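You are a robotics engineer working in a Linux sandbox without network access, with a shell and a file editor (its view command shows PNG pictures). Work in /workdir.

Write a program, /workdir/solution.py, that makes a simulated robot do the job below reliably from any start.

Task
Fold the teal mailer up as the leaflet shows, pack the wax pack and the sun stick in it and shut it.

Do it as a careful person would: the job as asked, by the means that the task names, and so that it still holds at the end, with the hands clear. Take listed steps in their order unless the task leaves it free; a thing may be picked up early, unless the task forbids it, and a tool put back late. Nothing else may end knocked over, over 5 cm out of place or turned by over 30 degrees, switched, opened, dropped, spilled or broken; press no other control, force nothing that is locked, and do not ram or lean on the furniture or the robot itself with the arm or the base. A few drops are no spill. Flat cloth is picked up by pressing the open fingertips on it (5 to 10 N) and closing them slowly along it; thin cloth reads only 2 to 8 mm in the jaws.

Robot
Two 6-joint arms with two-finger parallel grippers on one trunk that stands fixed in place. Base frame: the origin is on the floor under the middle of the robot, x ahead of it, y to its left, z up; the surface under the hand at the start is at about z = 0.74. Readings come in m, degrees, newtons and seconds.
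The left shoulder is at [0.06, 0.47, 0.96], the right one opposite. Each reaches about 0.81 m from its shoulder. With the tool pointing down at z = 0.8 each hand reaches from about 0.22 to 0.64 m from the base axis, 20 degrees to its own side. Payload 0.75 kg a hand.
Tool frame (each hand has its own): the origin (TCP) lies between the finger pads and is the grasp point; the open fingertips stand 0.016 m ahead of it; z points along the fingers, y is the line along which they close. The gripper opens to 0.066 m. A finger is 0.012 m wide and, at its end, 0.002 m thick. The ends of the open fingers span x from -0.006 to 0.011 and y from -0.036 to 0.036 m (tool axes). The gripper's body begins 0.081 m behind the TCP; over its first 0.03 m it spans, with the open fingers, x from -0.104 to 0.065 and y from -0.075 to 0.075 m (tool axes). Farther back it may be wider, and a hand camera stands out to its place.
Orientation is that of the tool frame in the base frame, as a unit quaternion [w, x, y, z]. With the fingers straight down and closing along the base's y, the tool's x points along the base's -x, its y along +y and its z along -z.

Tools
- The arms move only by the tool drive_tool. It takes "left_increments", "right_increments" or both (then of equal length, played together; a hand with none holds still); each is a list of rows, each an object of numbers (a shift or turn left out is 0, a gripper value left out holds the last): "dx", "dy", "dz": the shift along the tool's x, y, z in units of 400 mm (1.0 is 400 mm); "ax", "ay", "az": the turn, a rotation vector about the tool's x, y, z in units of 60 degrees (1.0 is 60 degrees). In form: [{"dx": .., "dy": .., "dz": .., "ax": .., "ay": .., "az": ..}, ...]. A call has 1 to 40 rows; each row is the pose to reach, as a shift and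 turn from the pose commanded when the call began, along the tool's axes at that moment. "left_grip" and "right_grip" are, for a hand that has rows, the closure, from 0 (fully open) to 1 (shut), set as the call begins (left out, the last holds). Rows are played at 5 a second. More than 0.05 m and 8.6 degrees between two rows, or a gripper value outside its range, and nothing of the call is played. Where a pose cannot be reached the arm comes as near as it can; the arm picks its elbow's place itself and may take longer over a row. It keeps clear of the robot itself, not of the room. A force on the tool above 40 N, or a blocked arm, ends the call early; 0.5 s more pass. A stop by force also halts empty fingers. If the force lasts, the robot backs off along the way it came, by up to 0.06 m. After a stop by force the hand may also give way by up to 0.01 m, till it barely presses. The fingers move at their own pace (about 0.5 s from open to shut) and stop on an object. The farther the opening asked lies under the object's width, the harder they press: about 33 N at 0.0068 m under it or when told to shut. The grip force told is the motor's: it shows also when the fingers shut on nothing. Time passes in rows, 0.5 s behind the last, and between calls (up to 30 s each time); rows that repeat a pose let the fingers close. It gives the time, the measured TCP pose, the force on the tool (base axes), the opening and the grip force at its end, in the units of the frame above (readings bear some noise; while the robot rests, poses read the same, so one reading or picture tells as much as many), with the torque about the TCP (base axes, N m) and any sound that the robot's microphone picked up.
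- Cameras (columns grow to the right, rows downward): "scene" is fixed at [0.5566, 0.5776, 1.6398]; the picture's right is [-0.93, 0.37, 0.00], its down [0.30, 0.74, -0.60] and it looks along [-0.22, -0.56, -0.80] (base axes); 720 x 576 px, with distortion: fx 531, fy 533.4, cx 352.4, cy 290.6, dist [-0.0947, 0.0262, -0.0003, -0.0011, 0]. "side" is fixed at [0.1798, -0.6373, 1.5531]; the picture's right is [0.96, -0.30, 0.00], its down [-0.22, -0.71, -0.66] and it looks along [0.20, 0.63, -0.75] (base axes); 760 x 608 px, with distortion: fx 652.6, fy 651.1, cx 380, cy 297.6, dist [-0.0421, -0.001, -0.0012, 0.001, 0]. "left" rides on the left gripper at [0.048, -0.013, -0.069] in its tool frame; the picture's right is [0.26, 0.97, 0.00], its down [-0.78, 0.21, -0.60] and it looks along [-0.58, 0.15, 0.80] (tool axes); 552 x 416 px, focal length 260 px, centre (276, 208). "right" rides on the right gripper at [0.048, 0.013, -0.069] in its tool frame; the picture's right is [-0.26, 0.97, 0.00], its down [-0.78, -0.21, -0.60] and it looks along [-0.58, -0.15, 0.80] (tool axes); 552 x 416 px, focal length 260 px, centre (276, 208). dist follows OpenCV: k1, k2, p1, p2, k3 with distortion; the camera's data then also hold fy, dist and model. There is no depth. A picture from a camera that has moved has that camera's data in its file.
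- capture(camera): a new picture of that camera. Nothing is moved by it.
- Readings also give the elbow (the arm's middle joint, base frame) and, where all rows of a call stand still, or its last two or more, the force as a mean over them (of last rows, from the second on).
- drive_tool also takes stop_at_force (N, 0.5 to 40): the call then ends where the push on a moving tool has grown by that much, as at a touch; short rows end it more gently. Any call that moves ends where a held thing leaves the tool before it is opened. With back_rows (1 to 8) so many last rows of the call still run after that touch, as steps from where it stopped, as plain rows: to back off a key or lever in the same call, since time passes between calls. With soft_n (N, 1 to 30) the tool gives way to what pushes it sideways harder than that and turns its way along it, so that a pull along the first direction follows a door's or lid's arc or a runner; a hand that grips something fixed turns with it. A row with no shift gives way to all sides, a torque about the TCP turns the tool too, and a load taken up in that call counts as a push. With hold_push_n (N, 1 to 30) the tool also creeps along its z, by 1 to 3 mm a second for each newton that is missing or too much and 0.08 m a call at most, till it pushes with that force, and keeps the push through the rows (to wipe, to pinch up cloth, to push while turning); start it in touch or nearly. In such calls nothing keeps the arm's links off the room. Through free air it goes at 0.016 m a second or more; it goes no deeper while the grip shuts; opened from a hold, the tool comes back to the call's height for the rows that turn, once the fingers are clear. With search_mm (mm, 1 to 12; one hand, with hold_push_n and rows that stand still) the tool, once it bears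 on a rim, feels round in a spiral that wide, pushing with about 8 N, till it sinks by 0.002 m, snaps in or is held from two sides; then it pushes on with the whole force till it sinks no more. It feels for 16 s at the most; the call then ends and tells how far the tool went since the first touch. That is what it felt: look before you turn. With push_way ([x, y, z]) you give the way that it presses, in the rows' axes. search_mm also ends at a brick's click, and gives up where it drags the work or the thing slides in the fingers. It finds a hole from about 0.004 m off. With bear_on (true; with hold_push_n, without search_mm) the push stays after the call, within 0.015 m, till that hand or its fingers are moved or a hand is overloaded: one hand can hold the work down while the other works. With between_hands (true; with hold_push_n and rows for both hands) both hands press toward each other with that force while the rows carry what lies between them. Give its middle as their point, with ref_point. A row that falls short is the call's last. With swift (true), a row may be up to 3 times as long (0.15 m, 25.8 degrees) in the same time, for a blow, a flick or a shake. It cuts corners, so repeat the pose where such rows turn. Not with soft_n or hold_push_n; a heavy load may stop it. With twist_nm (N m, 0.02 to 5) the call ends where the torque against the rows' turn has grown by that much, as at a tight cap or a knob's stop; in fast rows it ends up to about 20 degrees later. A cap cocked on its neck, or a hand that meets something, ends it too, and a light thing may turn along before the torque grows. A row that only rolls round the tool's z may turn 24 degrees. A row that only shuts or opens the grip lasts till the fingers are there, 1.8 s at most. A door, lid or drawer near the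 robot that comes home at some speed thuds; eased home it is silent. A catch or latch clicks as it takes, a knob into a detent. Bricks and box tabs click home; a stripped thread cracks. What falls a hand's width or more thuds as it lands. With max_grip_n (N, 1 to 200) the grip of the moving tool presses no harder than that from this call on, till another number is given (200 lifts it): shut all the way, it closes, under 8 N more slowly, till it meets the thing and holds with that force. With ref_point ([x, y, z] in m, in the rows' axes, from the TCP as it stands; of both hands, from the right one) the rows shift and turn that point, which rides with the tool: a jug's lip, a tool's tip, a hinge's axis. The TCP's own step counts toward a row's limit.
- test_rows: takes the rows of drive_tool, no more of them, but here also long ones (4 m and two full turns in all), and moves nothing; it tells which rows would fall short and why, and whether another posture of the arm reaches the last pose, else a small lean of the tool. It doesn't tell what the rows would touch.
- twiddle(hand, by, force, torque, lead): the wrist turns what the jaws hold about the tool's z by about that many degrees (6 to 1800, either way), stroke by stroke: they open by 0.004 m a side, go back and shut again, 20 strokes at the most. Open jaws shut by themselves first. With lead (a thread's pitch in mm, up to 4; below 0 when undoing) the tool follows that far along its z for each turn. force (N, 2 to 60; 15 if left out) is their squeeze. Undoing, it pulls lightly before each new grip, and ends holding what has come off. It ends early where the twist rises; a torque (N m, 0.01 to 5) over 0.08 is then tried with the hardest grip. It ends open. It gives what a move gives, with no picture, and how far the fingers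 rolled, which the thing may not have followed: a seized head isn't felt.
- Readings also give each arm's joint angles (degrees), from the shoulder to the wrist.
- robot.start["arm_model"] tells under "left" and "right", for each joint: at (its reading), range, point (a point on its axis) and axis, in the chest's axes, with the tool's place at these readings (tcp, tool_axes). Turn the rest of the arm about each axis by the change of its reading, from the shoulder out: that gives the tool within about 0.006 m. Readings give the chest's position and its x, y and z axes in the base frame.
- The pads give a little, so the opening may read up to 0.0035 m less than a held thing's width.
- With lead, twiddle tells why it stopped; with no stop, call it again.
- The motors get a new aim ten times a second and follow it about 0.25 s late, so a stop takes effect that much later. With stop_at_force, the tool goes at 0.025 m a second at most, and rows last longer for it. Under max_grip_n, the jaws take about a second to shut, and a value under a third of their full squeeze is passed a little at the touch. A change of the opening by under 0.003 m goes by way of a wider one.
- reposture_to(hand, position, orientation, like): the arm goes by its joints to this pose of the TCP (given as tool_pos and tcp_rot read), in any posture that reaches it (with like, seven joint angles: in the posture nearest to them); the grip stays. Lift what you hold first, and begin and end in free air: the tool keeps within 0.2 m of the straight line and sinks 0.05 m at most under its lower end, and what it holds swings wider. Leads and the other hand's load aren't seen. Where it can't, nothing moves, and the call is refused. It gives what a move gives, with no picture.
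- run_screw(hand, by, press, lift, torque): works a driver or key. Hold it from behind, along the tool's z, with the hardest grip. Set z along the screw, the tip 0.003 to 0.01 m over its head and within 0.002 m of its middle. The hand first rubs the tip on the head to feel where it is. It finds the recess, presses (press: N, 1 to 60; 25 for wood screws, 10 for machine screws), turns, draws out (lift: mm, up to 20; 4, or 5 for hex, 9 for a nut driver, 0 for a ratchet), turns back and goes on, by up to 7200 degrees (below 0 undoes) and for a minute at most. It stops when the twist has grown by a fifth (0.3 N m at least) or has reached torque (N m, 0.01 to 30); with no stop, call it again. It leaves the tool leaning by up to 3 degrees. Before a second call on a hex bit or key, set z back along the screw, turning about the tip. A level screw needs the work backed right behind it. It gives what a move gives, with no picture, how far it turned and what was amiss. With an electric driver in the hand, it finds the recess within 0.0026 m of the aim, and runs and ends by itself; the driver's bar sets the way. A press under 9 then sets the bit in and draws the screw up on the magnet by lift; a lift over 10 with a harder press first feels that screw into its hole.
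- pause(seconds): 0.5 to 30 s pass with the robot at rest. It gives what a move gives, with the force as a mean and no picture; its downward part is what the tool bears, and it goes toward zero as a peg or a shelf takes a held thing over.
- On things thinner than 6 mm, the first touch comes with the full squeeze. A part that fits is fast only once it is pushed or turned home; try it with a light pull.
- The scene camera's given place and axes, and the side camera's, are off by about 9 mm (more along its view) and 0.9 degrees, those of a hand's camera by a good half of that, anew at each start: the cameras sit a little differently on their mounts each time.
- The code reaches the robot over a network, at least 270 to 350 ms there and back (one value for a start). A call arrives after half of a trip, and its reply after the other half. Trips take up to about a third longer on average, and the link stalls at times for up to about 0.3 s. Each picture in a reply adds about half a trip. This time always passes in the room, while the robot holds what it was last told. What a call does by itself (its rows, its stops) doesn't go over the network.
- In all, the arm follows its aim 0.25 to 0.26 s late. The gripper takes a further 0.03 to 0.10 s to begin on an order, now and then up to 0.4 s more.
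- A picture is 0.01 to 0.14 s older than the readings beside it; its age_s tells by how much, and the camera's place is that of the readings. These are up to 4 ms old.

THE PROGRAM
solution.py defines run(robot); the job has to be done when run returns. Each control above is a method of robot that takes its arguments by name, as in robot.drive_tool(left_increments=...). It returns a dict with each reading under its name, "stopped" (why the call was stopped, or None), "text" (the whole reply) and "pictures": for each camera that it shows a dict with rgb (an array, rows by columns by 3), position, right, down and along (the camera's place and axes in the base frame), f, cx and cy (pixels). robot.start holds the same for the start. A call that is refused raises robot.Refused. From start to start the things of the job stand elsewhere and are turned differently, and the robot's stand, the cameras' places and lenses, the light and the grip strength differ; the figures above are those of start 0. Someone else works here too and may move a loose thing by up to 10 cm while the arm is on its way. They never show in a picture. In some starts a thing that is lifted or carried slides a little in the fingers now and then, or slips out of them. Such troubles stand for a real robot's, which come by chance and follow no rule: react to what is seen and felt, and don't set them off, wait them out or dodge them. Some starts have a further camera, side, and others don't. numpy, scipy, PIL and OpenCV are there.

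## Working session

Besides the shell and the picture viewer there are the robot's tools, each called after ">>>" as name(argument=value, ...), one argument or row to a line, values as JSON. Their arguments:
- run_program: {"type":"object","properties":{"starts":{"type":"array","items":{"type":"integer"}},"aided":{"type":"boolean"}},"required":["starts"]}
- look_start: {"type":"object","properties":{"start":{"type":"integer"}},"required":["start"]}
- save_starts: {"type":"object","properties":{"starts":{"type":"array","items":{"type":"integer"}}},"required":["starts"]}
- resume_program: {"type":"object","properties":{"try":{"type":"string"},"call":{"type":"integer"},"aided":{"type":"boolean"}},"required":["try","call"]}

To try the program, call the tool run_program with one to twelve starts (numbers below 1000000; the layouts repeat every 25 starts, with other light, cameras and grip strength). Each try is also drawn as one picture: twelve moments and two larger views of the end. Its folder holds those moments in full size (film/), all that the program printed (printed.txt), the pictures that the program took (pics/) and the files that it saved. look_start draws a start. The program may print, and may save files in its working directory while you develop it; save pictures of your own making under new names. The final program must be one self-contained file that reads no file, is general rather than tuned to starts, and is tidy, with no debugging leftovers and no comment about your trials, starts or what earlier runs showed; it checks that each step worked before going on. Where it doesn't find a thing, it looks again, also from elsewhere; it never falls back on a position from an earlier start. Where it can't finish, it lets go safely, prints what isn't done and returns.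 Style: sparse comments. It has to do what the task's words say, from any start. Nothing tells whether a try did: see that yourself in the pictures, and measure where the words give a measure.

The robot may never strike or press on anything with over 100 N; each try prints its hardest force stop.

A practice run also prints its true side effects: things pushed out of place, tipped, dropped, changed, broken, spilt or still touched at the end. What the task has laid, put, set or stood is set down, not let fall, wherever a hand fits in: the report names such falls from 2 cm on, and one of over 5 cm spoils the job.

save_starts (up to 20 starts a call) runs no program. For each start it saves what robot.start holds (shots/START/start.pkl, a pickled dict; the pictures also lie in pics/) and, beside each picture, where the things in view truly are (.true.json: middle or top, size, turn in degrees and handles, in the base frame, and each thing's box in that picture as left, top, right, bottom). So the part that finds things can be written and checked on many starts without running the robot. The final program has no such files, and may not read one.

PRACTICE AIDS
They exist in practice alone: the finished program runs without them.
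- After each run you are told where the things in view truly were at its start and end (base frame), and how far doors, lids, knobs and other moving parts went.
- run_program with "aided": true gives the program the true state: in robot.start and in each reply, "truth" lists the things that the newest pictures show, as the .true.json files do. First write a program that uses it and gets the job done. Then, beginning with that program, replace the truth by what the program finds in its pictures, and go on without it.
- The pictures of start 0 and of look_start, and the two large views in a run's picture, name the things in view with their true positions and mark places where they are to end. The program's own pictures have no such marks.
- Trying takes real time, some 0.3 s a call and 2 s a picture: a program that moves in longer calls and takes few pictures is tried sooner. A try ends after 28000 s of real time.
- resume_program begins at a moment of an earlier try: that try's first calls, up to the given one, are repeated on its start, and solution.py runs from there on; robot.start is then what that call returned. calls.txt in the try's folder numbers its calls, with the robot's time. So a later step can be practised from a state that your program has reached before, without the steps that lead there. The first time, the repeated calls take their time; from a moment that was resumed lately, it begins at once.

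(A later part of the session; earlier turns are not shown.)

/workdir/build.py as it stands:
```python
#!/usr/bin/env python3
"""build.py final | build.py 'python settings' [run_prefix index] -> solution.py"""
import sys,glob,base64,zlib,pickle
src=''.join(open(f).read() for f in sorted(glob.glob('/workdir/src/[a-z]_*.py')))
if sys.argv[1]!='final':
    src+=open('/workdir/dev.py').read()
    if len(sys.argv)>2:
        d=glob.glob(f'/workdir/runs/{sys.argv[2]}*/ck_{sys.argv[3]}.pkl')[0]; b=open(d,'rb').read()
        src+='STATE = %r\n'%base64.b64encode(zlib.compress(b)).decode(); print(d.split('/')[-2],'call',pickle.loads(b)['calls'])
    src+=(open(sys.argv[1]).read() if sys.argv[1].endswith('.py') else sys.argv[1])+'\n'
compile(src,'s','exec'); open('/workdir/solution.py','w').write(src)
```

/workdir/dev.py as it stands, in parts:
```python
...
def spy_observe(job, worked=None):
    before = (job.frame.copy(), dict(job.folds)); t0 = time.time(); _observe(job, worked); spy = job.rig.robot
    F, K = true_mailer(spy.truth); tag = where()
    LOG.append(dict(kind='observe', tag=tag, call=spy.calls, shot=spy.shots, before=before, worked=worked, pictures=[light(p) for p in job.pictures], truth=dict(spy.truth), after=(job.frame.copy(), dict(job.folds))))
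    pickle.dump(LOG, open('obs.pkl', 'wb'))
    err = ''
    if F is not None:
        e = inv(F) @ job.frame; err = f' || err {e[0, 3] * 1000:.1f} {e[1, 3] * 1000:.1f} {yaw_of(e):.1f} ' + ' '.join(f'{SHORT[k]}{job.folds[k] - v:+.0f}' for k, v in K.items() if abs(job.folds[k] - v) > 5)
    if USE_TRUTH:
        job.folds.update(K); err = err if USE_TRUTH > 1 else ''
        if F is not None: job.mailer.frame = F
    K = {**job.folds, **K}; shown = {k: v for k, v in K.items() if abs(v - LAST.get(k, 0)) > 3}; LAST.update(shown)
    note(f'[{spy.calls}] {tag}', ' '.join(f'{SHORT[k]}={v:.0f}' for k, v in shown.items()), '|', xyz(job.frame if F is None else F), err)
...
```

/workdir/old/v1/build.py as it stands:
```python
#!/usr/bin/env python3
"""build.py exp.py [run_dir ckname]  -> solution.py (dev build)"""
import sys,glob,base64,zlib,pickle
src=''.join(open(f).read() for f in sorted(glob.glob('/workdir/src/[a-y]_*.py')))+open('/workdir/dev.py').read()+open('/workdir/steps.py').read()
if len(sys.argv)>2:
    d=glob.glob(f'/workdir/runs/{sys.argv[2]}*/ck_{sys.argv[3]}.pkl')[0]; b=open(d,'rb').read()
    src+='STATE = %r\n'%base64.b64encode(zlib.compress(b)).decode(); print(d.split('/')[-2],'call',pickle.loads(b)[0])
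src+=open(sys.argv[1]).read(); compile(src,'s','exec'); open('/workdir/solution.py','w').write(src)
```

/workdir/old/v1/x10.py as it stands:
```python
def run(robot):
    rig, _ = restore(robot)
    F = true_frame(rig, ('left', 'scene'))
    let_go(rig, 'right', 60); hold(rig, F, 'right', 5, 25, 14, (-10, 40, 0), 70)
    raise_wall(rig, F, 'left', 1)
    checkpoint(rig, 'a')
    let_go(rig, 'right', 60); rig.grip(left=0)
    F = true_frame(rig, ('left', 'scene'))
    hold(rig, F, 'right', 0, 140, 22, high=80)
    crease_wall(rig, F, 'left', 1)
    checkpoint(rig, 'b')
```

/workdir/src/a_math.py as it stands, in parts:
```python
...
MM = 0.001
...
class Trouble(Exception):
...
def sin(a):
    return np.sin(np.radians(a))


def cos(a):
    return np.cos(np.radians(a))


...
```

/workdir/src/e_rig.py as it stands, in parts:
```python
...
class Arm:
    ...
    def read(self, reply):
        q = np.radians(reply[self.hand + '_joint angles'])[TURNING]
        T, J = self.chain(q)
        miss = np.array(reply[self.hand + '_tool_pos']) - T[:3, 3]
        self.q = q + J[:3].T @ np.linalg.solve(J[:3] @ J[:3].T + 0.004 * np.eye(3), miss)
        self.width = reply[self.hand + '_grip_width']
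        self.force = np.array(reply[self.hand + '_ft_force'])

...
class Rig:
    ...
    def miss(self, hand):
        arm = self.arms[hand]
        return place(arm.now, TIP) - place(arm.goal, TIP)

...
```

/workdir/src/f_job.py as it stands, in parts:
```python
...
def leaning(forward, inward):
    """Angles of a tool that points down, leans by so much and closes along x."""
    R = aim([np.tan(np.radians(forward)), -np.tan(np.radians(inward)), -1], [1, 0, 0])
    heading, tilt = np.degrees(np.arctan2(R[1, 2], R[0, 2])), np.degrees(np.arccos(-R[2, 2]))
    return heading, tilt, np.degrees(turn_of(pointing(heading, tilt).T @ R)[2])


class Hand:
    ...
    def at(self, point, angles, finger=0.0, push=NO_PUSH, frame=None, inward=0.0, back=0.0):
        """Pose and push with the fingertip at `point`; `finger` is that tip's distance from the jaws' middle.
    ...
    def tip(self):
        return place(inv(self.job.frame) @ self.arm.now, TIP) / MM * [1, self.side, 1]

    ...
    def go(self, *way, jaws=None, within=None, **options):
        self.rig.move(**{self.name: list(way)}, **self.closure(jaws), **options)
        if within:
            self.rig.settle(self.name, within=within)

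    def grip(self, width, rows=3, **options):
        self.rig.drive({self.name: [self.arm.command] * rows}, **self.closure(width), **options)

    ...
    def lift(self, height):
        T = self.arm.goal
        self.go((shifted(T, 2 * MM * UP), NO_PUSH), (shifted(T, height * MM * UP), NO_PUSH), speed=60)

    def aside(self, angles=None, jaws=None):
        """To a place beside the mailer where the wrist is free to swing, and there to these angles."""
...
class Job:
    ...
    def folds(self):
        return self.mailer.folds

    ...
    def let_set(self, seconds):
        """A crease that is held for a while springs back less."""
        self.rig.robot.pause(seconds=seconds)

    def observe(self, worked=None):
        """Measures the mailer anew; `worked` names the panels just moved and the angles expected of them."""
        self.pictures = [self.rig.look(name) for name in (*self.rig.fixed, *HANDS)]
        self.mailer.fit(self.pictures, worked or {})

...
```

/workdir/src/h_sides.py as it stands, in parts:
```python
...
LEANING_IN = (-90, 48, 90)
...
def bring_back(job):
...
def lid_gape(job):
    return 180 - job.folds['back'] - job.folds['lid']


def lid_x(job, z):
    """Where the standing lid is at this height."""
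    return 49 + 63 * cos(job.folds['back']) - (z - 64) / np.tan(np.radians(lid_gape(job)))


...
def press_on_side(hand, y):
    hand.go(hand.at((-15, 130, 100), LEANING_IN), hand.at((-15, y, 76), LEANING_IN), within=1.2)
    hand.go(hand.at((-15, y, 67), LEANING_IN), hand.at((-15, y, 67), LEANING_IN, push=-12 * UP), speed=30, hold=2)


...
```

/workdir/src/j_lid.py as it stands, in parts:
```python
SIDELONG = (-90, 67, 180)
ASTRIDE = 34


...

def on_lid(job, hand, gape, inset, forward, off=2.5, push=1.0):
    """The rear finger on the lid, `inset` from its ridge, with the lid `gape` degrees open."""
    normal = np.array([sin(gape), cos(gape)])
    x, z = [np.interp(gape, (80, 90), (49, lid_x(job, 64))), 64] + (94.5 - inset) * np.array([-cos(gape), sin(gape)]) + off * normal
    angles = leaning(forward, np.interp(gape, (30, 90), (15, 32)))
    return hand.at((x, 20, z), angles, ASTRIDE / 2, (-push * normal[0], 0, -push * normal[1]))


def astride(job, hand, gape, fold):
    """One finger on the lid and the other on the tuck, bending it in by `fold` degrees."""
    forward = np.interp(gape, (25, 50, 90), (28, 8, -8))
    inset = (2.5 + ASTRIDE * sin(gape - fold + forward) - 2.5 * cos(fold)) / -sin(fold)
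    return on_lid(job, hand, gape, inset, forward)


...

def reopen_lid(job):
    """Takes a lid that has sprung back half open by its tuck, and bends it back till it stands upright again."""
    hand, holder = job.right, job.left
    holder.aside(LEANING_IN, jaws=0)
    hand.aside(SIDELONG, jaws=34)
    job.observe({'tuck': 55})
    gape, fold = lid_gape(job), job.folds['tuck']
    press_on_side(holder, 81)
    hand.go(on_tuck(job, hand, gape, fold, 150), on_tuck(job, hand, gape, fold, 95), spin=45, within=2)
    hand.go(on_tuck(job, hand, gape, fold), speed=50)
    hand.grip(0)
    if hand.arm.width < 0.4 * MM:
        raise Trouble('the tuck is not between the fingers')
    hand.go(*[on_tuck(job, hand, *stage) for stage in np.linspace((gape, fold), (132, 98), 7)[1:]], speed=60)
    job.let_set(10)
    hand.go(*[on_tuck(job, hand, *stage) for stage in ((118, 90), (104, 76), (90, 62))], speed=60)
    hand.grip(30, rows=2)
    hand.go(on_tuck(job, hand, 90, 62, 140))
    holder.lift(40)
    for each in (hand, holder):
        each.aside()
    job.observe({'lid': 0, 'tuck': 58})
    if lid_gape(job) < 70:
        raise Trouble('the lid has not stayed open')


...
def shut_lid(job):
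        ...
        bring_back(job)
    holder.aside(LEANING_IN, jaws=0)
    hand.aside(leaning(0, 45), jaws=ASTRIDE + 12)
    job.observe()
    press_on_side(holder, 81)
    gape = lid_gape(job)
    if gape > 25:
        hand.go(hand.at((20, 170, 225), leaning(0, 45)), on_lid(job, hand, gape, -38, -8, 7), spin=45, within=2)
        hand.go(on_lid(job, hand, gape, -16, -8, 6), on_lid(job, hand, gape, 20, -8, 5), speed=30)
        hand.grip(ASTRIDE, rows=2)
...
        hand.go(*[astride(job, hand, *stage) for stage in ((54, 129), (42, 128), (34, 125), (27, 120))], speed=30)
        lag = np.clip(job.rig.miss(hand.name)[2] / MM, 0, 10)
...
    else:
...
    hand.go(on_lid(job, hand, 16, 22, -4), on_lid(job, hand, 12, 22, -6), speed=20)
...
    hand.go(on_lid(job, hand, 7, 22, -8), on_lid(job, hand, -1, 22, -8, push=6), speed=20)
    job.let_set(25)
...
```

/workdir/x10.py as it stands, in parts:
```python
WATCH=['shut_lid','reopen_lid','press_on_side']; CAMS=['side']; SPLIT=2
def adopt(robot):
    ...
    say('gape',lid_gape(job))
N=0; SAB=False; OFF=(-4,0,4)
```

```bash
cd /workdir && cat runs/095*/full.txt | cut -c1-230
```

```text
{'left wing': 93.4, 'right wing': 92.7, 'left top': 91.8, 'right top': 93.7, 'left outer': 89.5, 'right outer': 89.6, 'left inner': 87.6, 'right inner': 85.7, 'tuck': 67.3, 'lid': 1.6, 'front': 89.3, 'back': 87.0}
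[51] shut_lid:1831 F=89 B=87 Tk=67 lo=90 lt=92 li=88 lfe=89 lbe=90 lw=93 ro=90 rt=94 ri=86 rfe=89 rbe=89 rw=93 | 403 -10 2  || err 0.0 -0.2 -0.4 rt-6 ri+6
     [55] press_on_side:1491 r tip [-14.3  81.   76. ] miss [ 0.7  0.  -0. ] f [ 2. -1.  2.] w 0.1  | 403 -10 2/0
     [57] press_on_side:1492 r tip [-14.5  82.2  65.3] miss [ 0.5  1.2 -1.7] f [ 1. -1. 10.] w 0.1  | 403 -10 2/0
     [63] shut_lid:1835 l tip [ 41.   21.3 200.3] miss [ 0.3  0.3 -1.8] f [ 12. -11.   0.] w 45.6  | 403 -10 2/0
     [65] shut_lid:1836 l tip [ 35.8  15.8 153.5] miss [-1.7 -5.3  9.4] f [ 1. -1.  4.] w 45.7 Tk=101 | 403 -10 2/0
     [68] shut_lid:1838 l tip [  7.7  16.1 139. ] miss [ 2.4 -3.8 14.3] f [ 8. -8.  3.] w 34.5 Tk=106 Lid=17 B=91 | 403 -10 2/0
     [70] shut_lid:1840 l tip [-11.2  14.7 118.5] miss [ 2.3 -4.1 13.2] f [ 6. -7.  2.] w 34.6 Lid=36 | 403 -10 2/0
     [72] shut_lid:1840 l tip [-24.4  14.3 100.8] miss [ 0.8 -3.8  9.2] f [-0. -1.  6.] w 34.6 Lid=53 | 403 -10 2/0
   [74] STOP shut_lid:1842 stopped in row 8 (left hand): the held thing left the tool; the commanded pose is now the measured one
     [75] shut_lid:1842 l tip [-33.7  13.6  97.3] miss [ 1.5 -5.7  6.2] f [ 1. -3.  4.] w 34.1 Tk=73 Lid=62 F=84 | 403 -11 2/0
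     [77] shut_lid:1845 l tip [-41.9  21.1  86.3] miss [ 0.4  0.7 -0.9] f [-7.  7.  2.] w 33.7 Tk=67 Lid=75 | 403 -11 2/0
     [79] shut_lid:1847 l tip [-44.1  21.5  72.9] miss [0.2 0.9 1.5] f [-2.  1. 11.] w 33.4 Tk=29 Lid=85 | 403 -11 2/0
     [82] shut_lid:1850 l tip [-44.6  22.7 125.7] miss [-0.2  2.1 -5.8] f [ 0.  1. -5.] w 34.1 Tk=35 Lid=54 | 403 -11 2/0
     [85] shut_lid:1850 r tip [-14.9  82.1 125.3] miss [ 0.1  1.1 -1.7] f [ 1.  1. -6.] w 0.1  | 403 -11 2/0
[91] shut_lid:1852  | 403 -11 2  || err -0.0 -0.0 -0.8 rt-6 ri+6
gape 35.42954135204793
gape 35.42954135204793
```

```bash
cd /workdir && python3 - <<'E'
s=open('src/j_lid.py').read()
s=s.replace('''def on_lid(job, hand, gape, inset, forward, off=2.5, push=1.0):
    """The rear finger on the lid, `inset` from its ridge, with the lid `gape` degrees open."""
    normal = np.array([sin(gape), cos(gape)])
    x, z = [np.interp(gape, (80, 90), (49, lid_x(job, 64))), 64] + (94.5 - inset) * np.array([-cos(gape), sin(gape)]) + off * normal
    angles = leaning(forward, np.interp(gape, (30, 90), (15, 32)))
    return hand.at((x, 20, z), angles, ASTRIDE / 2, (-push * normal[0], 0, -push * normal[1]))
''','''def on_lid(job, hand, gape, inset, forward, off=2.5, push=1.0, thrust=0.0):
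    """The rear finger on the lid, `inset` from its ridge, with the lid `gape` degrees open; `thrust` is toward the hinge."""
    normal, along = np.array([sin(gape), 0, cos(gape)]), np.array([-cos(gape), 0, sin(gape)])
    hinge = np.array([np.interp(gape, (80, 90), (49, lid_x(job, 64))), 20, 64])
    angles = leaning(forward, np.interp(gape, (30, 90), (15, 32)))
    return hand.at(hinge + (94.5 - inset) * along + off * normal, angles, ASTRIDE / 2, -push * normal - thrust * along)
''')
s=s.replace("def astride(job, hand, gape, fold):","def astride(job, hand, gape, fold, thrust=0.0):").replace("    return on_lid(job, hand, gape, inset, forward)\n","    return on_lid(job, hand, gape, inset, forward, thrust=thrust)\n")
s=s.replace("on_lid(job, hand, gape, 20, -8, 5), speed=30)\n        hand.grip(ASTRIDE, rows=2)\n        hand.go(*[astride(job, hand, *stage) for stage in ((78, 126), (66, 129))], speed=30)",
"on_lid(job, hand, gape, 24, -8, 5), speed=30)\n        hand.go(astride(job, hand, 80, 126, 4), speed=30)\n        hand.go(astride(job, hand, 72, 128, 8), speed=30, jaws=ASTRIDE, hold=15)")
s=s.replace("((54, 129), (42, 128), (34, 125), (27, 120))","((62, 128, 6), (52, 128, 4), (42, 127, 3), (34, 125, 2), (27, 120))")
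open('src/j_lid.py','w').write(s)
E
sed -i 's/SPLIT=2/SPLIT=1/' x10.py; sed -i 's/abs(v - LAST.get(k, 0)) > 3}/abs(v - LAST.get(k, 0)) > 1.2}/' dev.py; sed -i "s/'reopen_lid','press_on_side'/'reopen_lid'/" x10.py; ./build.py x10.py 088_start519 1
```

```text
088_start519 call 38
```

>>> resume_program(
  try="087_start519",
  call=646,
  aided=true,
)

```text
start 519: the program ran to its end; ended at 1540 s after 74 calls; force stops 0; side effects: none; picture: runs/096_start519/film.png
truly, at the start (base frame, m): teal mailer middle [0.412, -0.06, 0.741], turned 102.0 degrees; wax pack middle [0.317, 0.288, 0.75], turned 150.0 degrees; teal mailer inside top [0.408, -0.061, 0.743], turned 102.0 degrees; sun stick middle [0.355, -0.314, 0.749], turned -104.0 degrees; teal mailer right inner wall middle [0.372, 0.12, 0.741], turned to -0.0 degrees (shut 90.0, open 0.0); teal mailer right wall top middle [0.379, 0.086, 0.741], turned to -0.0 degrees (shut 90.0, open 0.0); teal mailer right outer wall middle [0.387, 0.052, 0.741], turned to -0.0 degrees (shut 90.0, open 0.0); teal mailer right back ear middle [0.313, 0.022, 0.741], turned to 0.0 degrees (shut 90.0, open 0.0); teal mailer right front ear middle [0.467, 0.056, 0.741], turned to -0.0 degrees (shut 90.0, open 0.0); teal mailer right lid wing middle [0.236, -0.001, 0.741], turned to 0.0 degrees (shut 90.0, open 0.0); teal mailer left inner wall middle [0.451, -0.239, 0.741], turned to -0.0 degrees (shut 90.0, open 0.0); teal mailer left wall top middle [0.444, -0.206, 0.741], turned to -0.0 degrees (shut 90.0, open 0.0); teal mailer left back ear middle [0.356, -0.176, 0.741], turned to 0.0 degrees (shut 90.0, open 0.0); teal mailer left outer wall middle [0.436, -0.172, 0.741], turned to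 -0.0 degrees (shut 90.0, open 0.0); teal mailer back wall middle [0.333, -0.077, 0.741], turned to -0.0 degrees (shut 90.0, open 0.0); teal mailer left lid wing middle [0.277, -0.187, 0.741], turned to 0.0 degrees (shut 90.0, open 0.0)
truly, at the end (base frame, m): teal mailer middle [0.402, -0.009, 0.741], turned -88.0 degrees; teal mailer left wall top middle [0.399, 0.071, 0.804], turned to 91.6 degrees (shut 90.0, open 0.0); teal mailer right wall top middle [0.405, -0.089, 0.804], turned to 93.6 degrees (shut 90.0, open 0.0); teal mailer left outer wall middle [0.399, 0.074, 0.773], turned to 89.6 degrees (shut 90.0, open 0.0); teal mailer left inner wall middle [0.399, 0.067, 0.774], turned to 87.7 degrees (shut 90.0, open 0.0); teal mailer left lid wing middle [0.401, 0.061, 0.779], turned to 93.4 degrees (shut 90.0, open 0.0); teal mailer right outer wall middle [0.405, -0.093, 0.773], turned to 89.6 degrees (shut 90.0, open 0.0); teal mailer right inner wall middle [0.405, -0.086, 0.773], turned to 85.7 degrees (shut 90.0, open 0.0); teal mailer right lid wing middle [0.407, -0.08, 0.779], turned to 92.7 degrees (shut 90.0, open 0.0); teal mailer lid middle [0.402, -0.009, 0.802], turned to 91.4 degrees (shut 90.0, open 0.0); teal mailer tuck flap middle [0.356, -0.011, 0.772], turned to 88.2 degrees (shut 90.0, open 0.0); teal mailer front wall middle [0.352, -0.011, 0.773], turned to 88.3 degrees (shut 90.0, open 0.0); teal mailer back wall middle [0.45, -0.007, 0.773], turned to 91.2 degrees (shut 90.0, open 0.0)
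truly, parts that move: teal mailer right inner wall turns from 90 (shut) to 0 (open) degrees: -0 at the start, -0 to 85.7 on the way, 85.7 at the end; teal mailer right wall top turns from 90 (shut) to 0 (open) degrees: -0 at the start, -0 to 93.7 on the way, 93.6 at the end; teal mailer right outer wall turns from 90 (shut) to 0 (open) degrees: -0 at the start, -0 to 89.8 on the way, 89.6 at the end; teal mailer right back ear turns from 90 (shut) to 0 (open) degrees: 0 at the start, 0 to 89.5 on the way, 89.5 at the end; teal mailer right front ear turns from 90 (shut) to 0 (open) degrees: -0 at the start, -0 to 89.4 on the way, 89.4 at the end; teal mailer right lid wing turns from 90 (shut) to 0 (open) degrees: 0 at the start, 0 to 92.7 on the way, 92.7 at the end; teal mailer left inner wall turns from 90 (shut) to 0 (open) degrees: -0 at the start, -0 to 87.7 on the way, 87.7 at the end; teal mailer left wall top turns from 90 (shut) to 0 (open) degrees: -0 at the start, -0 to 91.8 on the way, 91.6 at the end
gape 0.011786693567970019
gape 0.011786693567970019
```

```bash
cd /workdir && cat runs/096*/full.txt | cut -c1-230
```

```text
{'left wing': 93.4, 'right wing': 92.7, 'left top': 91.8, 'right top': 93.7, 'right outer': 89.6, 'left outer': 89.5, 'right inner': 85.7, 'left inner': 87.6, 'tuck': 67.3, 'lid': 1.6, 'front': 89.3, 'back': 87.0}
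[51] shut_lid:1831 F=89 B=87 Lid=2 Tk=67 lo=90 lt=92 li=88 lfe=89 lbe=90 lw=93 ro=90 rt=94 ri=86 rfe=89 rbe=89 rw=93 | 403 -10 2  || err 0.1 -0.3 -0.4 rt-6 ri+6
     [57] shut_lid:1835 l tip [ 16.2 168.1 234.6] miss [ 0.2 -1.9  5.6] f [-8.  5. -1.] w 46.0  | 403 -10 2/0
     [63] shut_lid:1835 l tip [ 39.7  21.6 197.9] miss [-1.   0.6 -4.1] f [ 7. -6. -3.] w 46.0  | 403 -10 2/0
     [65] shut_lid:1836 l tip [ 37.3  16.1 186.5] miss [-1.9 -4.9  6.5] f [ 2. -2.  4.] w 46.0  | 403 -10 2/0
     [67] shut_lid:1836 l tip [ 35.8  15.4 149. ] miss [-1.7 -5.7  8.9] f [ 2. -1.  5.] w 46.1 Tk=106 | 403 -10 2/0
     [69] shut_lid:1837 l tip [ 17.5  16.6 136.4] miss [-1.3 -3.9  0.8] f [  9. -10.   0.] w 46.0 Tk=111 Lid=12 B=89 | 403 -10 2/0
     [71] shut_lid:1838 l tip [ 12.2  18.1 130.9] miss [ 1.5 -2.   1.5] f [  7. -10.   2.] w 34.2 Tk=121 Lid=15 B=91 | 403 -10 2/0
     [73] shut_lid:1840 l tip [  7.7  18.6 126.5] miss [ 6.3 -1.   4. ] f [  9. -10.   3.] w 34.1 Lid=20 | 403 -10 2/0
     [75] shut_lid:1840 l tip [  2.4  18.8 122.5] miss [ 8.9 -0.4  8. ] f [  9. -10.   2.] w 34.6 Lid=25 | 403 -10 2/0
     [77] shut_lid:1840 l tip [ -5.2  18.4 115.4] miss [ 8.8 -0.3  9.7] f [ 6. -8.  3.] w 34.5 Lid=34 | 403 -10 2/0
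     [79] shut_lid:1840 l tip [-10.9  17.7 109.3] miss [ 8.6 -0.7 11.2] f [ 4. -7.  4.] w 34.3 Tk=120 Lid=41 | 403 -10 2/0
     [81] shut_lid:1840 l tip [-17.4  17.9 102.2] miss [ 7.8 -0.2 10.6] f [ 4. -3.  4.] w 34.7 Tk=118 Lid=48 | 402 -10 3/0
     [83] shut_lid:1842 l tip [-27.1  16.3  85.2] miss [ 2.7 -1.7  7.3] f [ 0. -0.  6.] w 34.7 Tk=110 Lid=64 | 402 -10 3/0
   [85] STOP shut_lid:1842 stopped in row 5 (left hand): the held thing left the tool; the commanded pose is now the measured one
     [86] shut_lid:1842 l tip [-34.7  20.7  88.7] miss [ 0.6  1.4 -2.3] f [-5. 10.  1.] w 33.8 Tk=104 Lid=68 | 402 -10 2/0
     [88] shut_lid:1845 l tip [-36.6  21.9  90.5] miss [ 4.4  1.6 -1. ] f [-5. 10.  3.] w 34.0 Lid=70 | 402 -9 2/0
     [90] shut_lid:1845 l tip [-39.2  22.3  86. ] miss [ 3.1  1.9 -1.2] f [-6.  9.  3.] w 34.0 Tk=102 Lid=74 | 402 -9 2/0
     [92] shut_lid:1847 l tip [-40.8  22.5  80.6] miss [ 2.7  1.9 -1. ] f [-6.  9.  3.] w 33.7 Tk=98 Lid=79 | 402 -9 2/0
     [94] shut_lid:1847 l tip [-43.3  24.6  64.9] miss [ 1.1  4.  -6.6] f [ 5. -4.  8.] w 33.8 Lid=92 Tk=88 | 402 -9 2/0
     [97] shut_lid:1850 l tip [-45.1  24.5  68. ] miss [-0.7  3.9 -5.4] f [ 0.  1. -7.] w 33.5  | 402 -9 2/0
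     [99] shut_lid:1850 l tip [-44.6  23.5 125.3] miss [-0.2  2.9 -6.1] f [ 0.  0. -5.] w 33.5  | 402 -9 2/0
     [102] shut_lid:1850 r tip [-16.4  79.9  67.6] miss [-1.4 -1.1 -1.4] f [ 2. -1. -4.] w 0.0  | 402 -9 2/0
     [104] shut_lid:1850 r tip [-17.4  81.6 124.6] miss [-2.4  0.6 -2.4] f [-1.  0. -5.] w 0.0  | 402 -9 2/0
[110] shut_lid:1852  | 402 -9 2  || err 0.2 -0.1 0.0 rt-6 ri+6
gape 0.011786693567970019
gape 0.011786693567970019
```

```bash
cd /workdir && python3 - <<'E'
s=open('src/j_lid.py').read()
s=s.replace("    press_on_side(holder, 81)\n","    hold_box(holder)\n")
s=s.replace("def reopen_lid(job):",'''def hold_box(hand):
    for y in (81, 78):
        press_on_side(hand, y)
        if hand.tip()[2] > 59:
            return
    raise Trouble(f'the {hand.name} fingers have slid off the wall')


def reopen_lid(job):''')
open('src/j_lid.py','w').write(s)
E
sed -i 's/SPLIT=1/SPLIT=2/; s/OFF=(-4,0,4)/OFF=(3,0,-3)/' x10.py; ./build.py x10.py 088_start519 1; sed -n '/^def check_descent/,$p' src/j_lid.py
```

```text
088_start519 call 38
def check_descent(job, hand, limit, complaint):
    if job.rig.miss(hand.name)[2] > limit * MM:
        raise Trouble(complaint)


def shut_lid(job):
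    hand, holder = job.left, job.right
    if 25 < lid_gape(job) < 70:
        reopen_lid(job)
    if lid_gape(job) >= 70:
        bring_back(job)
    holder.aside(LEANING_IN, jaws=0)
    hand.aside(leaning(0, 45), jaws=ASTRIDE + 12)
    job.observe()
    hold_box(holder)
    gape = lid_gape(job)
    if gape > 25:
        hand.go(hand.at((20, 170, 225), leaning(0, 45)), on_lid(job, hand, gape, -38, -8, 7), spin=45, within=2)
        hand.go(on_lid(job, hand, gape, -16, -8, 6), on_lid(job, hand, gape, 24, -8, 5), speed=30)
        hand.go(astride(job, hand, 80, 126, 4), speed=30)
        hand.go(astride(job, hand, 72, 128, 8), speed=30, jaws=ASTRIDE, hold=15)
        check_descent(job, hand, 28, 'the fingers are not astride the lid')
        hand.go(*[astride(job, hand, *stage) for stage in ((62, 128, 6), (52, 128, 4), (42, 127, 3), (34, 125, 2), (27, 120))], speed=30)
        lag = np.clip(job.rig.miss(hand.name)[2] / MM, 0, 10)
        hand.go(astride(job, hand, 24 - lag, 116), on_lid(job, hand, 20, 26, 10), speed=30)
    else:
        hand.go(hand.at((-20, 100, 140), leaning(0, 15)), on_lid(job, hand, gape + 10, 22, -4), jaws=ASTRIDE)
    hand.go(on_lid(job, hand, 16, 22, -4), on_lid(job, hand, 12, 22, -6), speed=20)
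    check_descent(job, hand, 18, 'the tuck has caught on the rim')
    hand.go(on_lid(job, hand, 7, 22, -8), on_lid(job, hand, -1, 22, -8, push=6), speed=20)
    job.let_set(25)
    for each in (hand, holder):
        each.lift(60)
        each.aside()
    job.observe({'lid': 180 - job.folds['back'], 'tuck': 90, 'left wing': 90, 'right wing': 90})
```

>>> resume_program(
  try="087_start519",
  call=646,
  aided=true,
)

```text
start 519: the program ran to its end; ended at 1529 s after 55 calls; force stops 0; side effects: guest mailer lid is still touched; guest mailer flap is still touched; picture: runs/097_start519/film.png
truly, at the start (base frame, m): teal mailer middle [0.412, -0.06, 0.741], turned 102.0 degrees; wax pack middle [0.317, 0.288, 0.75], turned 150.0 degrees; teal mailer inside top [0.408, -0.061, 0.743], turned 102.0 degrees; sun stick middle [0.355, -0.314, 0.749], turned -104.0 degrees; teal mailer right inner wall middle [0.372, 0.12, 0.741], turned to -0.0 degrees (shut 90.0, open 0.0); teal mailer right wall top middle [0.379, 0.086, 0.741], turned to -0.0 degrees (shut 90.0, open 0.0); teal mailer right outer wall middle [0.387, 0.052, 0.741], turned to -0.0 degrees (shut 90.0, open 0.0); teal mailer right back ear middle [0.313, 0.022, 0.741], turned to 0.0 degrees (shut 90.0, open 0.0); teal mailer right front ear middle [0.467, 0.056, 0.741], turned to -0.0 degrees (shut 90.0, open 0.0); teal mailer right lid wing middle [0.236, -0.001, 0.741], turned to 0.0 degrees (shut 90.0, open 0.0); teal mailer left inner wall middle [0.451, -0.239, 0.741], turned to -0.0 degrees (shut 90.0, open 0.0); teal mailer left wall top middle [0.444, -0.206, 0.741], turned to -0.0 degrees (shut 90.0, open 0.0); teal mailer left back ear middle [0.356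, -0.176, 0.741], turned to 0.0 degrees (shut 90.0, open 0.0); teal mailer left outer wall middle [0.436, -0.172, 0.741], turned to -0.0 degrees (shut 90.0, open 0.0); teal mailer back wall middle [0.333, -0.077, 0.741], turned to -0.0 degrees (shut 90.0, open 0.0); teal mailer left lid wing middle [0.277, -0.187, 0.741], turned to 0.0 degrees (shut 90.0, open 0.0)
truly, at the end (base frame, m): teal mailer middle [0.346, 0.209, 0.805], turned -90.0 degrees; wax pack middle [0.355, 0.235, 0.815], turned -2.0 degrees; teal mailer inside top [0.35, 0.209, 0.806], turned -90.0 degrees; sun stick middle [0.351, 0.176, 0.815], turned 7.0 degrees; teal mailer lid middle [0.411, 0.209, 0.907], turned to -3.7 degrees (shut 90.0, open 0.0); teal mailer tuck flap middle [0.398, 0.209, 0.937], turned to 137.9 degrees (shut 90.0, open 0.0); teal mailer left lid wing middle [0.389, 0.28, 0.911], turned to 93.4 degrees (shut 90.0, open 0.0); teal mailer back wall middle [0.399, 0.209, 0.83], turned to 91.0 degrees (shut 90.0, open 0.0); teal mailer left wall top middle [0.355, 0.289, 0.867], turned to 91.4 degrees (shut 90.0, open 0.0); teal mailer left inner wall middle [0.35, 0.285, 0.837], turned to 87.9 degrees (shut 90.0, open 0.0); teal mailer right lid wing middle [0.389, 0.138, 0.911], turned to 92.7 degrees (shut 90.0, open 0.0); teal mailer left outer wall middle [0.35, 0.292, 0.836], turned to 89.6 degrees (shut 90.0, open 0.0); teal mailer front wall middle [0.302, 0.209, 0.843], turned to 89.2 degrees (shut 90.0, open 0.0); teal mailer left front ear middle [0.322, 0.289, 0.839], turned to 89.4 degrees (shut 90.0, open 0.0); teal mailer right wall top middle [0.355, 0.129, 0.867], turned to 93.4 degrees (shut 90.0, open 0.0); teal mailer right inner wall middle [0.351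, 0.132, 0.837], turned to 86.0 degrees (shut 90.0, open 0.0)
truly, parts that move: teal mailer right inner wall turns from 90 (shut) to 0 (open) degrees: -0 at the start, -0 to 86 on the way, 86 at the end; teal mailer right wall top turns from 90 (shut) to 0 (open) degrees: -0 at the start, -0 to 93.7 on the way, 93.4 at the end; teal mailer right outer wall turns from 90 (shut) to 0 (open) degrees: -0 at the start, -0 to 89.6 on the way, 89.6 at the end; teal mailer right back ear turns from 90 (shut) to 0 (open) degrees: 0 at the start, 0 to 89.6 on the way, 89.6 at the end; teal mailer right front ear turns from 90 (shut) to 0 (open) degrees: -0 at the start, -0 to 89.4 on the way, 89.4 at the end; teal mailer right lid wing turns from 90 (shut) to 0 (open) degrees: 0 at the start, 0 to 92.7 on the way, 92.7 at the end; teal mailer left inner wall turns from 90 (shut) to 0 (open) degrees: -0 at the start, -0 to 87.9 on the way, 87.9 at the end; teal mailer left wall top turns from 90 (shut) to 0 (open) degrees: -0 at the start, -0 to 91.8 on the way, 91.4 at the end
gape 112.25565597378284
gape 112.25565597378284
```

```bash
cd /workdir && cat runs/097*/full.txt | cut -c1-230
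```

```text
{'left wing': 93.4, 'right wing': 92.7, 'left top': 91.8, 'right top': 93.7, 'right outer': 89.6, 'left outer': 89.5, 'right inner': 85.7, 'left inner': 87.6, 'tuck': 67.3, 'lid': 1.6, 'front': 89.3, 'back': 87.0}
[51] shut_lid:1839 F=89 B=87 Lid=2 Tk=67 lo=90 lt=92 li=88 lfe=89 lbe=90 lw=93 ro=90 rt=94 ri=86 rfe=89 rbe=89 rw=93 | 403 -10 2  || err 0.2 -0.2 -0.3 rt-6 ri+6
     [61] shut_lid:1843 l tip [ 47.5  21.1 189.6] miss [-0.1  0.  -5.5] f [10. -9. -2.] w 46.0  | 403 -10 2/0
     [63] shut_lid:1844 l tip [ 41.   13.9 140.7] miss [-3.4 -7.1  7.6] f [-2.  2.  4.] w 45.9 Tk=119 B=85 | 403 -10 2/0
     [65] shut_lid:1845 l tip [ 25.1  17.3 130.8] miss [-0.8 -3.2  2.3] f [ 10. -11.   2.] w 46.0 Tk=120 Lid=9 B=87 | 403 -10 2/0
     [67] shut_lid:1846 l tip [ 20.5  22.7 120.5] miss [ 2.7  2.6 -1.9] f [ 5. -6. -1.] w 33.2 Tk=140 Lid=7 B=91 | 400 -9 4/0
     [69] shut_lid:1848 l tip [ 12.6  25.  110.3] miss [12.1  5.7  2.8] f [  9. -10.   1.] w 34.7 Tk=146 Lid=12 | 395 -8 7/0
     [71] shut_lid:1848 l tip [-1.5 21.4 97.8] miss [11.   3.   6.6] f [ 4. -1.  0.] w 32.2 Tk=140 | 378 -12 8/0
     [73] shut_lid:1848 l tip [-12.1  18.   92.1] miss [ 6.  -0.1  7.4] f [2. 0. 2.] w 36.9 Lid=8 Tk=150 | 370 -13 9/10
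     [75] shut_lid:1850 l tip [-26.   19.6  85.6] miss [2.3 0.3 1.5] f [-6. 10. -1.] w 34.1 Lid=-0 Tk=138 | 348 -12 5/3
     [77] shut_lid:1853 l tip [-31.2  19.6  83.9] miss [ 4.1 -0.8  3.7] f [-8. 11.  0.] w 34.1 Lid=-4 | 325 -11 1/9
     [79] shut_lid:1855 l tip [-28.6  18.   74.7] miss [ 8.8 -2.5 10.3] f [ 5. -6. 13.] w 34.1 Lid=0 Tk=142 | 326 -11 1/12
     [82] shut_lid:1858 l tip [-32.7  21.7 122.8] miss [ 4.7  1.1 -1.6] f [ 0.  1. -6.] w 34.1 Lid=-4 Tk=138 | 326 -6 0/8
     [85] shut_lid:1858 r tip [-12.9  78.9 133.5] miss [ 2.1 -2.1  6.5] f [-1.  0. -5.] w 0.0  | 346 209 0/8
[91] shut_lid:1860  | 346 209 0  || err 60.5 -1.3 90.6 Lid-13 Tk-104 B-6 F-57 rt-5 ri+6
gape 112.25565597378284
gape 112.25565597378284
```

```bash
cd /workdir && python3 - <<'E'
s=open('src/j_lid.py').read()
a=s.index("def check_descent"); b=s.index("    job.observe({'lid': 180 - job.folds['back']")
s=s[:a]+'''def height_above_aim(job, hand):
    return job.rig.miss(hand.name)[2] / MM


def wedge_tuck(job, hand):
    """Comes down astride the ridge till the tuck is bent in enough to clear the front wall; gives the thrust that took."""
    gape = lid_gape(job)
    hand.go(hand.at((20, 170, 225), leaning(0, 45)), on_lid(job, hand, gape, -38, -8, 7), spin=45, within=2)
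    hand.go(on_lid(job, hand, gape, -16, -8, 6), on_lid(job, hand, gape, 22, -8, 5), astride(job, hand, 80, 118), speed=30)
    for thrust in (0, 2, 4, 6, 8, 10, 12):
        hand.go(astride(job, hand, 74, 119, thrust), speed=30, jaws=ASTRIDE, hold=4)
        if height_above_aim(job, hand) < 2.5:
            return thrust
    if height_above_aim(job, hand) > 8:
        raise Trouble('the fingers are not astride the lid')
    return thrust


def shut_lid(job):
    hand, holder = job.left, job.right
    if 25 < lid_gape(job) < 70:
        reopen_lid(job)
    if lid_gape(job) >= 70:
        bring_back(job)
    holder.aside(LEANING_IN, jaws=0)
    hand.aside(leaning(0, 45), jaws=ASTRIDE + 12)
    job.observe()
    hold_box(holder)
    if lid_gape(job) > 25:
        thrust = wedge_tuck(job, hand)
        stages = (62, 119, 0.75 * thrust), (52, 120, 0.5 * thrust), (42, 120, 0.4 * thrust), (34, 120, 0.25 * thrust), (27, 117)
        hand.go(*[astride(job, hand, *stage) for stage in stages], speed=30)
        lag = np.clip(height_above_aim(job, hand), 0, 10)
        hand.go(astride(job, hand, 24 - lag, 114), on_lid(job, hand, 20, 26, 10), speed=30)
    else:
        hand.go(hand.at((-20, 100, 140), leaning(0, 15)), on_lid(job, hand, lid_gape(job) + 10, 22, -4), jaws=ASTRIDE)
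    hand.go(on_lid(job, hand, 16, 22, -4), on_lid(job, hand, 12, 22, -6), speed=20)
    if height_above_aim(job, hand) > 18:
        raise Trouble('the tuck has caught on the rim')
    hand.go(on_lid(job, hand, 7, 22, -8), on_lid(job, hand, -1, 22, -8, push=6), speed=20)
    job.let_set(25)
    hand.lift(10)
    hand.grip(62, rows=2)
    for each in (hand, holder):
        each.lift(60)
        each.aside()
'''+s[b:]
open('src/j_lid.py','w').write(s)
E
sed -i "s/'reopen_lid'\]/'reopen_lid','wedge_tuck']/" x10.py; ./build.py x10.py 088_start519 1
```

```text
088_start519 call 38
```

>>> resume_program(
  try="087_start519",
  call=646,
  aided=true,
)

```text
start 519: the program ran to its end; ended at 1512 s after 59 calls; force stops 0; side effects: none; picture: runs/098_start519/film.png
truly, at the start (base frame, m): teal mailer middle [0.412, -0.06, 0.741], turned 102.0 degrees; wax pack middle [0.317, 0.288, 0.75], turned 150.0 degrees; teal mailer inside top [0.408, -0.061, 0.743], turned 102.0 degrees; sun stick middle [0.355, -0.314, 0.749], turned -104.0 degrees; teal mailer right inner wall middle [0.372, 0.12, 0.741], turned to -0.0 degrees (shut 90.0, open 0.0); teal mailer right wall top middle [0.379, 0.086, 0.741], turned to -0.0 degrees (shut 90.0, open 0.0); teal mailer right outer wall middle [0.387, 0.052, 0.741], turned to -0.0 degrees (shut 90.0, open 0.0); teal mailer right back ear middle [0.313, 0.022, 0.741], turned to 0.0 degrees (shut 90.0, open 0.0); teal mailer right front ear middle [0.467, 0.056, 0.741], turned to -0.0 degrees (shut 90.0, open 0.0); teal mailer right lid wing middle [0.236, -0.001, 0.741], turned to 0.0 degrees (shut 90.0, open 0.0); teal mailer left inner wall middle [0.451, -0.239, 0.741], turned to -0.0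 degrees (shut 90.0, open 0.0); teal mailer left wall top middle [0.444, -0.206, 0.741], turned to -0.0 degrees (shut 90.0, open 0.0); teal mailer left back ear middle [0.356, -0.176, 0.741], turned to 0.0 degrees (shut 90.0, open 0.0); teal mailer left outer wall middle [0.436, -0.172, 0.741], turned to -0.0 degrees (shut 90.0, open 0.0); teal mailer back wall middle [0.333, -0.077, 0.741], turned to -0.0 degrees (shut 90.0, open 0.0); teal mailer left lid wing middle [0.277, -0.187, 0.741], turned to 0.0 degrees (shut 90.0, open 0.0)
truly, at the end (base frame, m): teal mailer middle [0.382, -0.005, 0.741], turned -75.0 degrees; wax pack middle [0.382, 0.022, 0.753], turned 12.0 degrees; teal mailer inside top [0.385, -0.004, 0.743], turned -75.0 degrees; sun stick middle [0.398, -0.037, 0.752], turned 23.0 degrees; teal mailer left lid wing middle [0.37, 0.065, 0.837], turned to 93.4 degrees (shut 90.0, open 0.0); teal mailer left wall top middle [0.361, 0.072, 0.804], turned to 91.5 degrees (shut 90.0, open 0.0); teal mailer left outer wall middle [0.36, 0.075, 0.773], turned to 89.6 degrees (shut 90.0, open 0.0); teal mailer right lid wing middle [0.405, -0.071, 0.837], turned to 96.0 degrees (shut 90.0, open 0.0); teal mailer right wall top middle [0.402, -0.083, 0.804], turned to 93.7 degrees (shut 90.0, open 0.0); teal mailer left inner wall middle [0.362, 0.068, 0.774], turned to 87.8 degrees (shut 90.0, open 0.0); teal mailer right outer wall middle [0.403, -0.086, 0.773], turned to 89.6 degrees (shut 90.0, open 0.0); teal mailer left front ear middle [0.334, 0.065, 0.772], turned to 89.4 degrees (shut 90.0, open 0.0); teal mailer right inner wall middle [0.401, -0.079, 0.773], turned to 85.7 degrees (shut 90.0, open 0.0); teal mailer lid middle [0.407, 0.001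, 0.847], turned to 25.0 degrees (shut 90.0, open 0.0); teal mailer tuck flap middle [0.362, -0.011, 0.881], turned to 82.1 degrees (shut 90.0, open 0.0); teal mailer back wall middle [0.428, 0.007, 0.773], turned to 91.2 degrees (shut 90.0, open 0.0)
truly, parts that move: teal mailer right inner wall turns from 90 (shut) to 0 (open) degrees: -0 at the start, -0 to 85.7 on the way, 85.7 at the end; teal mailer right wall top turns from 90 (shut) to 0 (open) degrees: -0 at the start, -0 to 93.7 on the way, 93.7 at the end; teal mailer right outer wall turns from 90 (shut) to 0 (open) degrees: -0 at the start, -0 to 89.8 on the way, 89.6 at the end; teal mailer right back ear turns from 90 (shut) to 0 (open) degrees: 0 at the start, 0 to 89.5 on the way, 89.4 at the end; teal mailer right front ear turns from 90 (shut) to 0 (open) degrees: -0 at the start, -0 to 89.5 on the way, 89.4 at the end; teal mailer right lid wing turns from 90 (shut) to 0 (open) degrees: 0 at the start, 0 to 96 on the way, 96 at the end; teal mailer left inner wall turns from 90 (shut) to 0 (open) degrees: -0 at the start, -0 to 87.8 on the way, 87.8 at the end; teal mailer left wall top turns from 90 (shut) to 0 (open) degrees: -0 at the start, -0 to 91.8 on the way, 91.5 at the end
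[83] lid: the tuck has caught on the rim
gape 63.57401495386544
gape 63.57401495386544
```

```bash
cd /workdir && cat runs/098*/full.txt | cut -c1-230
```

```text
{'left wing': 93.4, 'right wing': 92.7, 'left top': 91.8, 'right top': 93.7, 'right outer': 89.6, 'left outer': 89.5, 'right inner': 85.7, 'left inner': 87.6, 'tuck': 67.3, 'lid': 1.6, 'front': 89.3, 'back': 87.0}
[51] shut_lid:1852 F=89 B=87 Lid=2 Tk=67 lo=90 lt=92 li=88 lfe=89 lbe=90 lw=93 ro=90 rt=94 ri=86 rfe=89 rbe=89 rw=93 | 403 -10 2  || err 0.2 -0.2 -0.3 rt-6 ri+6
     [62] wedge_tuck:1833 l tip [ 47.7  21.  192.7] miss [ 0.1 -0.1 -2.4] f [ 11. -10.  -0.] w 46.0  | 403 -10 2/0
     [64] wedge_tuck:1834 l tip [ 42.6  15.2 145.7] miss [-1.8 -5.9 10.6] f [ 2. -2.  7.] w 46.1 Tk=115 Lid=4 | 403 -10 2/0
     [66] wedge_tuck:1834 l tip [ 23.3  14.6 139.5] miss [-1.5 -5.9  5.4] f [ 11. -11.  -0.] w 46.0 Tk=111 Lid=7 | 403 -10 2/0
     [68] wedge_tuck:1836 l tip [ 17.6  14.7 137.1] miss [-0.4 -5.5  7.3] f [ 6. -7. -1.] w 37.2 Tk=120 Lid=11 B=91 | 402 -10 2/0
     [70] wedge_tuck:1836 l tip [ 18.2  15.5 133.3] miss [ 0.3 -4.7  3.4] f [ 1. -3.  4.] w 36.8 Tk=125 | 402 -10 2/0
     [72] wedge_tuck:1836 l tip [ 18.5  17.5 130.3] miss [ 0.5 -2.7  0.5] f [-1. -0.  4.] w 37.3 Tk=128 | 402 -10 2/0
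     [74] shut_lid:1857 l tip [  6.3  19.5 120.5] miss [9.  0.2 9. ] f [ 8. -8.  1.] w 32.2 Tk=132 Lid=22 | 400 -9 4/0
     [76] shut_lid:1857 l tip [ -7.   17.5 103.5] miss [ 7.9 -0.9 10.7] f [ 4. -0.  4.] w 35.2 Tk=136 Lid=38 | 399 -9 5/0
     [78] shut_lid:1857 l tip [-13.9  16.9  92. ] miss [ 5.7 -1.2  6.6] f [0. 3. 4.] w 31.8 Lid=51 | 397 -9 5/0
     [80] shut_lid:1859 l tip [-19.  18.  93.] miss [ 9.3 -1.3  9. ] f [1. 2. 3.] w 46.8 Tk=130 Lid=50 | 394 -8 7/0
     [82] shut_lid:1862 l tip [-15.8  20.  101. ] miss [19.5 -0.4 20.9] f [-4. 10. 11.] w 35.3 Tk=137 Lid=42 | 391 -8 9/0
[83] lid: the tuck has caught on the rim
[95] attempt:1028 Lid=25 Tk=82 rw=96 | 382 -5 15  || err 0.0 -0.3 -0.7 rt-6 ri+6
   [95] sun stick  NOT FOUND 
   [95] wax pack  NOT FOUND 
gape 63.57401495386544
gape 63.57401495386544
```

```bash
cd /workdir && python3 - <<'E'
s=open('src/j_lid.py').read()
s=s.replace("push=1.0, thrust=0.0):","push=1.0, thrust=0.0, width=ASTRIDE):").replace("angles, ASTRIDE / 2, -push * normal","angles, width / 2, -push * normal")
s=s.replace("on_lid(job, hand, gape, 22, -8, 5), astride(job, hand, 80, 118), speed=30)","on_lid(job, hand, gape, 20, -8, 5), astride(job, hand, 80, 115), speed=30)")
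s=s.replace("""    for thrust in (0, 2, 4, 6, 8, 10, 12):
        hand.go(astride(job, hand, 74, 119, thrust), speed=30, jaws=ASTRIDE, hold=4)
        if height_above_aim(job, hand) < 2.5:
""","""    hand.grip(ASTRIDE, rows=2)
    for thrust in (0, 2, 4, 6, 8, 10, 12):
        hand.go(astride(job, hand, 74, 114, thrust), speed=30, hold=4)
        if height_above_aim(job, hand) < 2.5:
""")
a=s.index("        stages = (62, 119"); b=s.index("    job.let_set(25)")
s=s[:a]+"""        stages = (62, 114, 0.75 * thrust), (52, 114, 0.5 * thrust), (42, 114, 0.4 * thrust), (34, 114, 0.25 * thrust), (27, 113)
        hand.go(*[astride(job, hand, *stage) for stage in stages], speed=30)
        hand.go(astride(job, hand, 23 - np.clip(height_above_aim(job, hand), 0, 10), 110), speed=30)
        hand.go(on_lid(job, hand, 17, 26, 20, width=42), speed=30, jaws=42)
    else:
        hand.go(hand.at((-20, 100, 140), leaning(0, 15)), on_lid(job, hand, lid_gape(job) + 10, 22, -4, width=WIDE))
    hand.go(on_lid(job, hand, 16, 24, 8, width=WIDE), on_lid(job, hand, 12, 22, -6, width=WIDE), speed=20, jaws=WIDE)
    if height_above_aim(job, hand) > 18:
        raise Trouble('the tuck has caught on the rim')
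    hand.go(on_lid(job, hand, 7, 22, -8, width=WIDE), on_lid(job, hand, -1, 22, -8, push=6, width=WIDE), speed=20)
"""+s[b:]
s=s.replace("jaws=ASTRIDE + 12","jaws=WIDE").replace("ASTRIDE = 34\n","ASTRIDE, WIDE = 34, 48\n").replace("    hand.lift(10)\n    hand.grip(62, rows=2)\n","")
open('src/j_lid.py','w').write(s)
E
./build.py x10.py 088_start519 1
```

```text
088_start519 call 38
```

>>> resume_program(
  try="087_start519",
  call=646,
  aided=true,
)

```text
start 519: the program ran to its end; ended at 1533 s after 63 calls; force stops 0; side effects: none; picture: runs/099_start519/film.png
truly, at the start (base frame, m): teal mailer middle [0.412, -0.06, 0.741], turned 102.0 degrees; wax pack middle [0.317, 0.288, 0.75], turned 150.0 degrees; teal mailer inside top [0.408, -0.061, 0.743], turned 102.0 degrees; sun stick middle [0.355, -0.314, 0.749], turned -104.0 degrees; teal mailer right inner wall middle [0.372, 0.12, 0.741], turned to -0.0 degrees (shut 90.0, open 0.0); teal mailer right wall top middle [0.379, 0.086, 0.741], turned to -0.0 degrees (shut 90.0, open 0.0); teal mailer right outer wall middle [0.387, 0.052, 0.741], turned to -0.0 degrees (shut 90.0, open 0.0); teal mailer right back ear middle [0.313, 0.022, 0.741], turned to 0.0 degrees (shut 90.0, open 0.0); teal mailer right front ear middle [0.467, 0.056, 0.741], turned to -0.0 degrees (shut 90.0, open 0.0); teal mailer right lid wing middle [0.236, -0.001, 0.741], turned to 0.0 degrees (shut 90.0, open 0.0); teal mailer left inner wall middle [0.451, -0.239, 0.741], turned to -0.0 degrees (shut 90.0, open 0.0); teal mailer left wall top middle [0.444, -0.206, 0.741], turned to -0.0 degrees (shut 90.0, open 0.0); teal mailer left back ear middle [0.356, -0.176, 0.741], turned to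 0.0 degrees (shut 90.0, open 0.0); teal mailer left outer wall middle [0.436, -0.172, 0.741], turned to -0.0 degrees (shut 90.0, open 0.0); teal mailer back wall middle [0.333, -0.077, 0.741], turned to -0.0 degrees (shut 90.0, open 0.0); teal mailer left lid wing middle [0.277, -0.187, 0.741], turned to 0.0 degrees (shut 90.0, open 0.0)
truly, at the end (base frame, m): teal mailer middle [0.402, -0.01, 0.741], turned -87.0 degrees; teal mailer left wall top middle [0.398, 0.071, 0.804], turned to 91.6 degrees (shut 90.0, open 0.0); teal mailer right wall top middle [0.405, -0.09, 0.804], turned to 93.4 degrees (shut 90.0, open 0.0); teal mailer left outer wall middle [0.398, 0.074, 0.773], turned to 89.6 degrees (shut 90.0, open 0.0); teal mailer left inner wall middle [0.399, 0.067, 0.774], turned to 87.7 degrees (shut 90.0, open 0.0); teal mailer left lid wing middle [0.401, 0.061, 0.779], turned to 93.4 degrees (shut 90.0, open 0.0); teal mailer right outer wall middle [0.406, -0.093, 0.773], turned to 89.6 degrees (shut 90.0, open 0.0); teal mailer right inner wall middle [0.405, -0.086, 0.773], turned to 86.0 degrees (shut 90.0, open 0.0); teal mailer right lid wing middle [0.407, -0.08, 0.779], turned to 92.7 degrees (shut 90.0, open 0.0); teal mailer lid middle [0.402, -0.01, 0.802], turned to 91.5 degrees (shut 90.0, open 0.0); teal mailer back wall middle [0.45, -0.007, 0.773], turned to 91.2 degrees (shut 90.0, open 0.0); teal mailer front wall middle [0.352, -0.012, 0.773], turned to 89.1 degrees (shut 90.0, open 0.0)
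truly, parts that move: teal mailer right inner wall turns from 90 (shut) to 0 (open) degrees: -0 at the start, -0 to 86 on the way, 86 at the end; teal mailer right wall top turns from 90 (shut) to 0 (open) degrees: -0 at the start, -0 to 93.7 on the way, 93.4 at the end; teal mailer right outer wall turns from 90 (shut) to 0 (open) degrees: -0 at the start, -0 to 89.7 on the way, 89.6 at the end; teal mailer right back ear turns from 90 (shut) to 0 (open) degrees: 0 at the start, 0 to 89.5 on the way, 89.5 at the end; teal mailer right front ear turns from 90 (shut) to 0 (open) degrees: -0 at the start, -0 to 89.5 on the way, 89.4 at the end; teal mailer right lid wing turns from 90 (shut) to 0 (open) degrees: 0 at the start, 0 to 92.7 on the way, 92.7 at the end; teal mailer left inner wall turns from 90 (shut) to 0 (open) degrees: -0 at the start, -0 to 87.7 on the way, 87.7 at the end; teal mailer left wall top turns from 90 (shut) to 0 (open) degrees: -0 at the start, -0 to 91.8 on the way, 91.6 at the end
gape -0.5262504602549001
gape -0.5262504602549001
```

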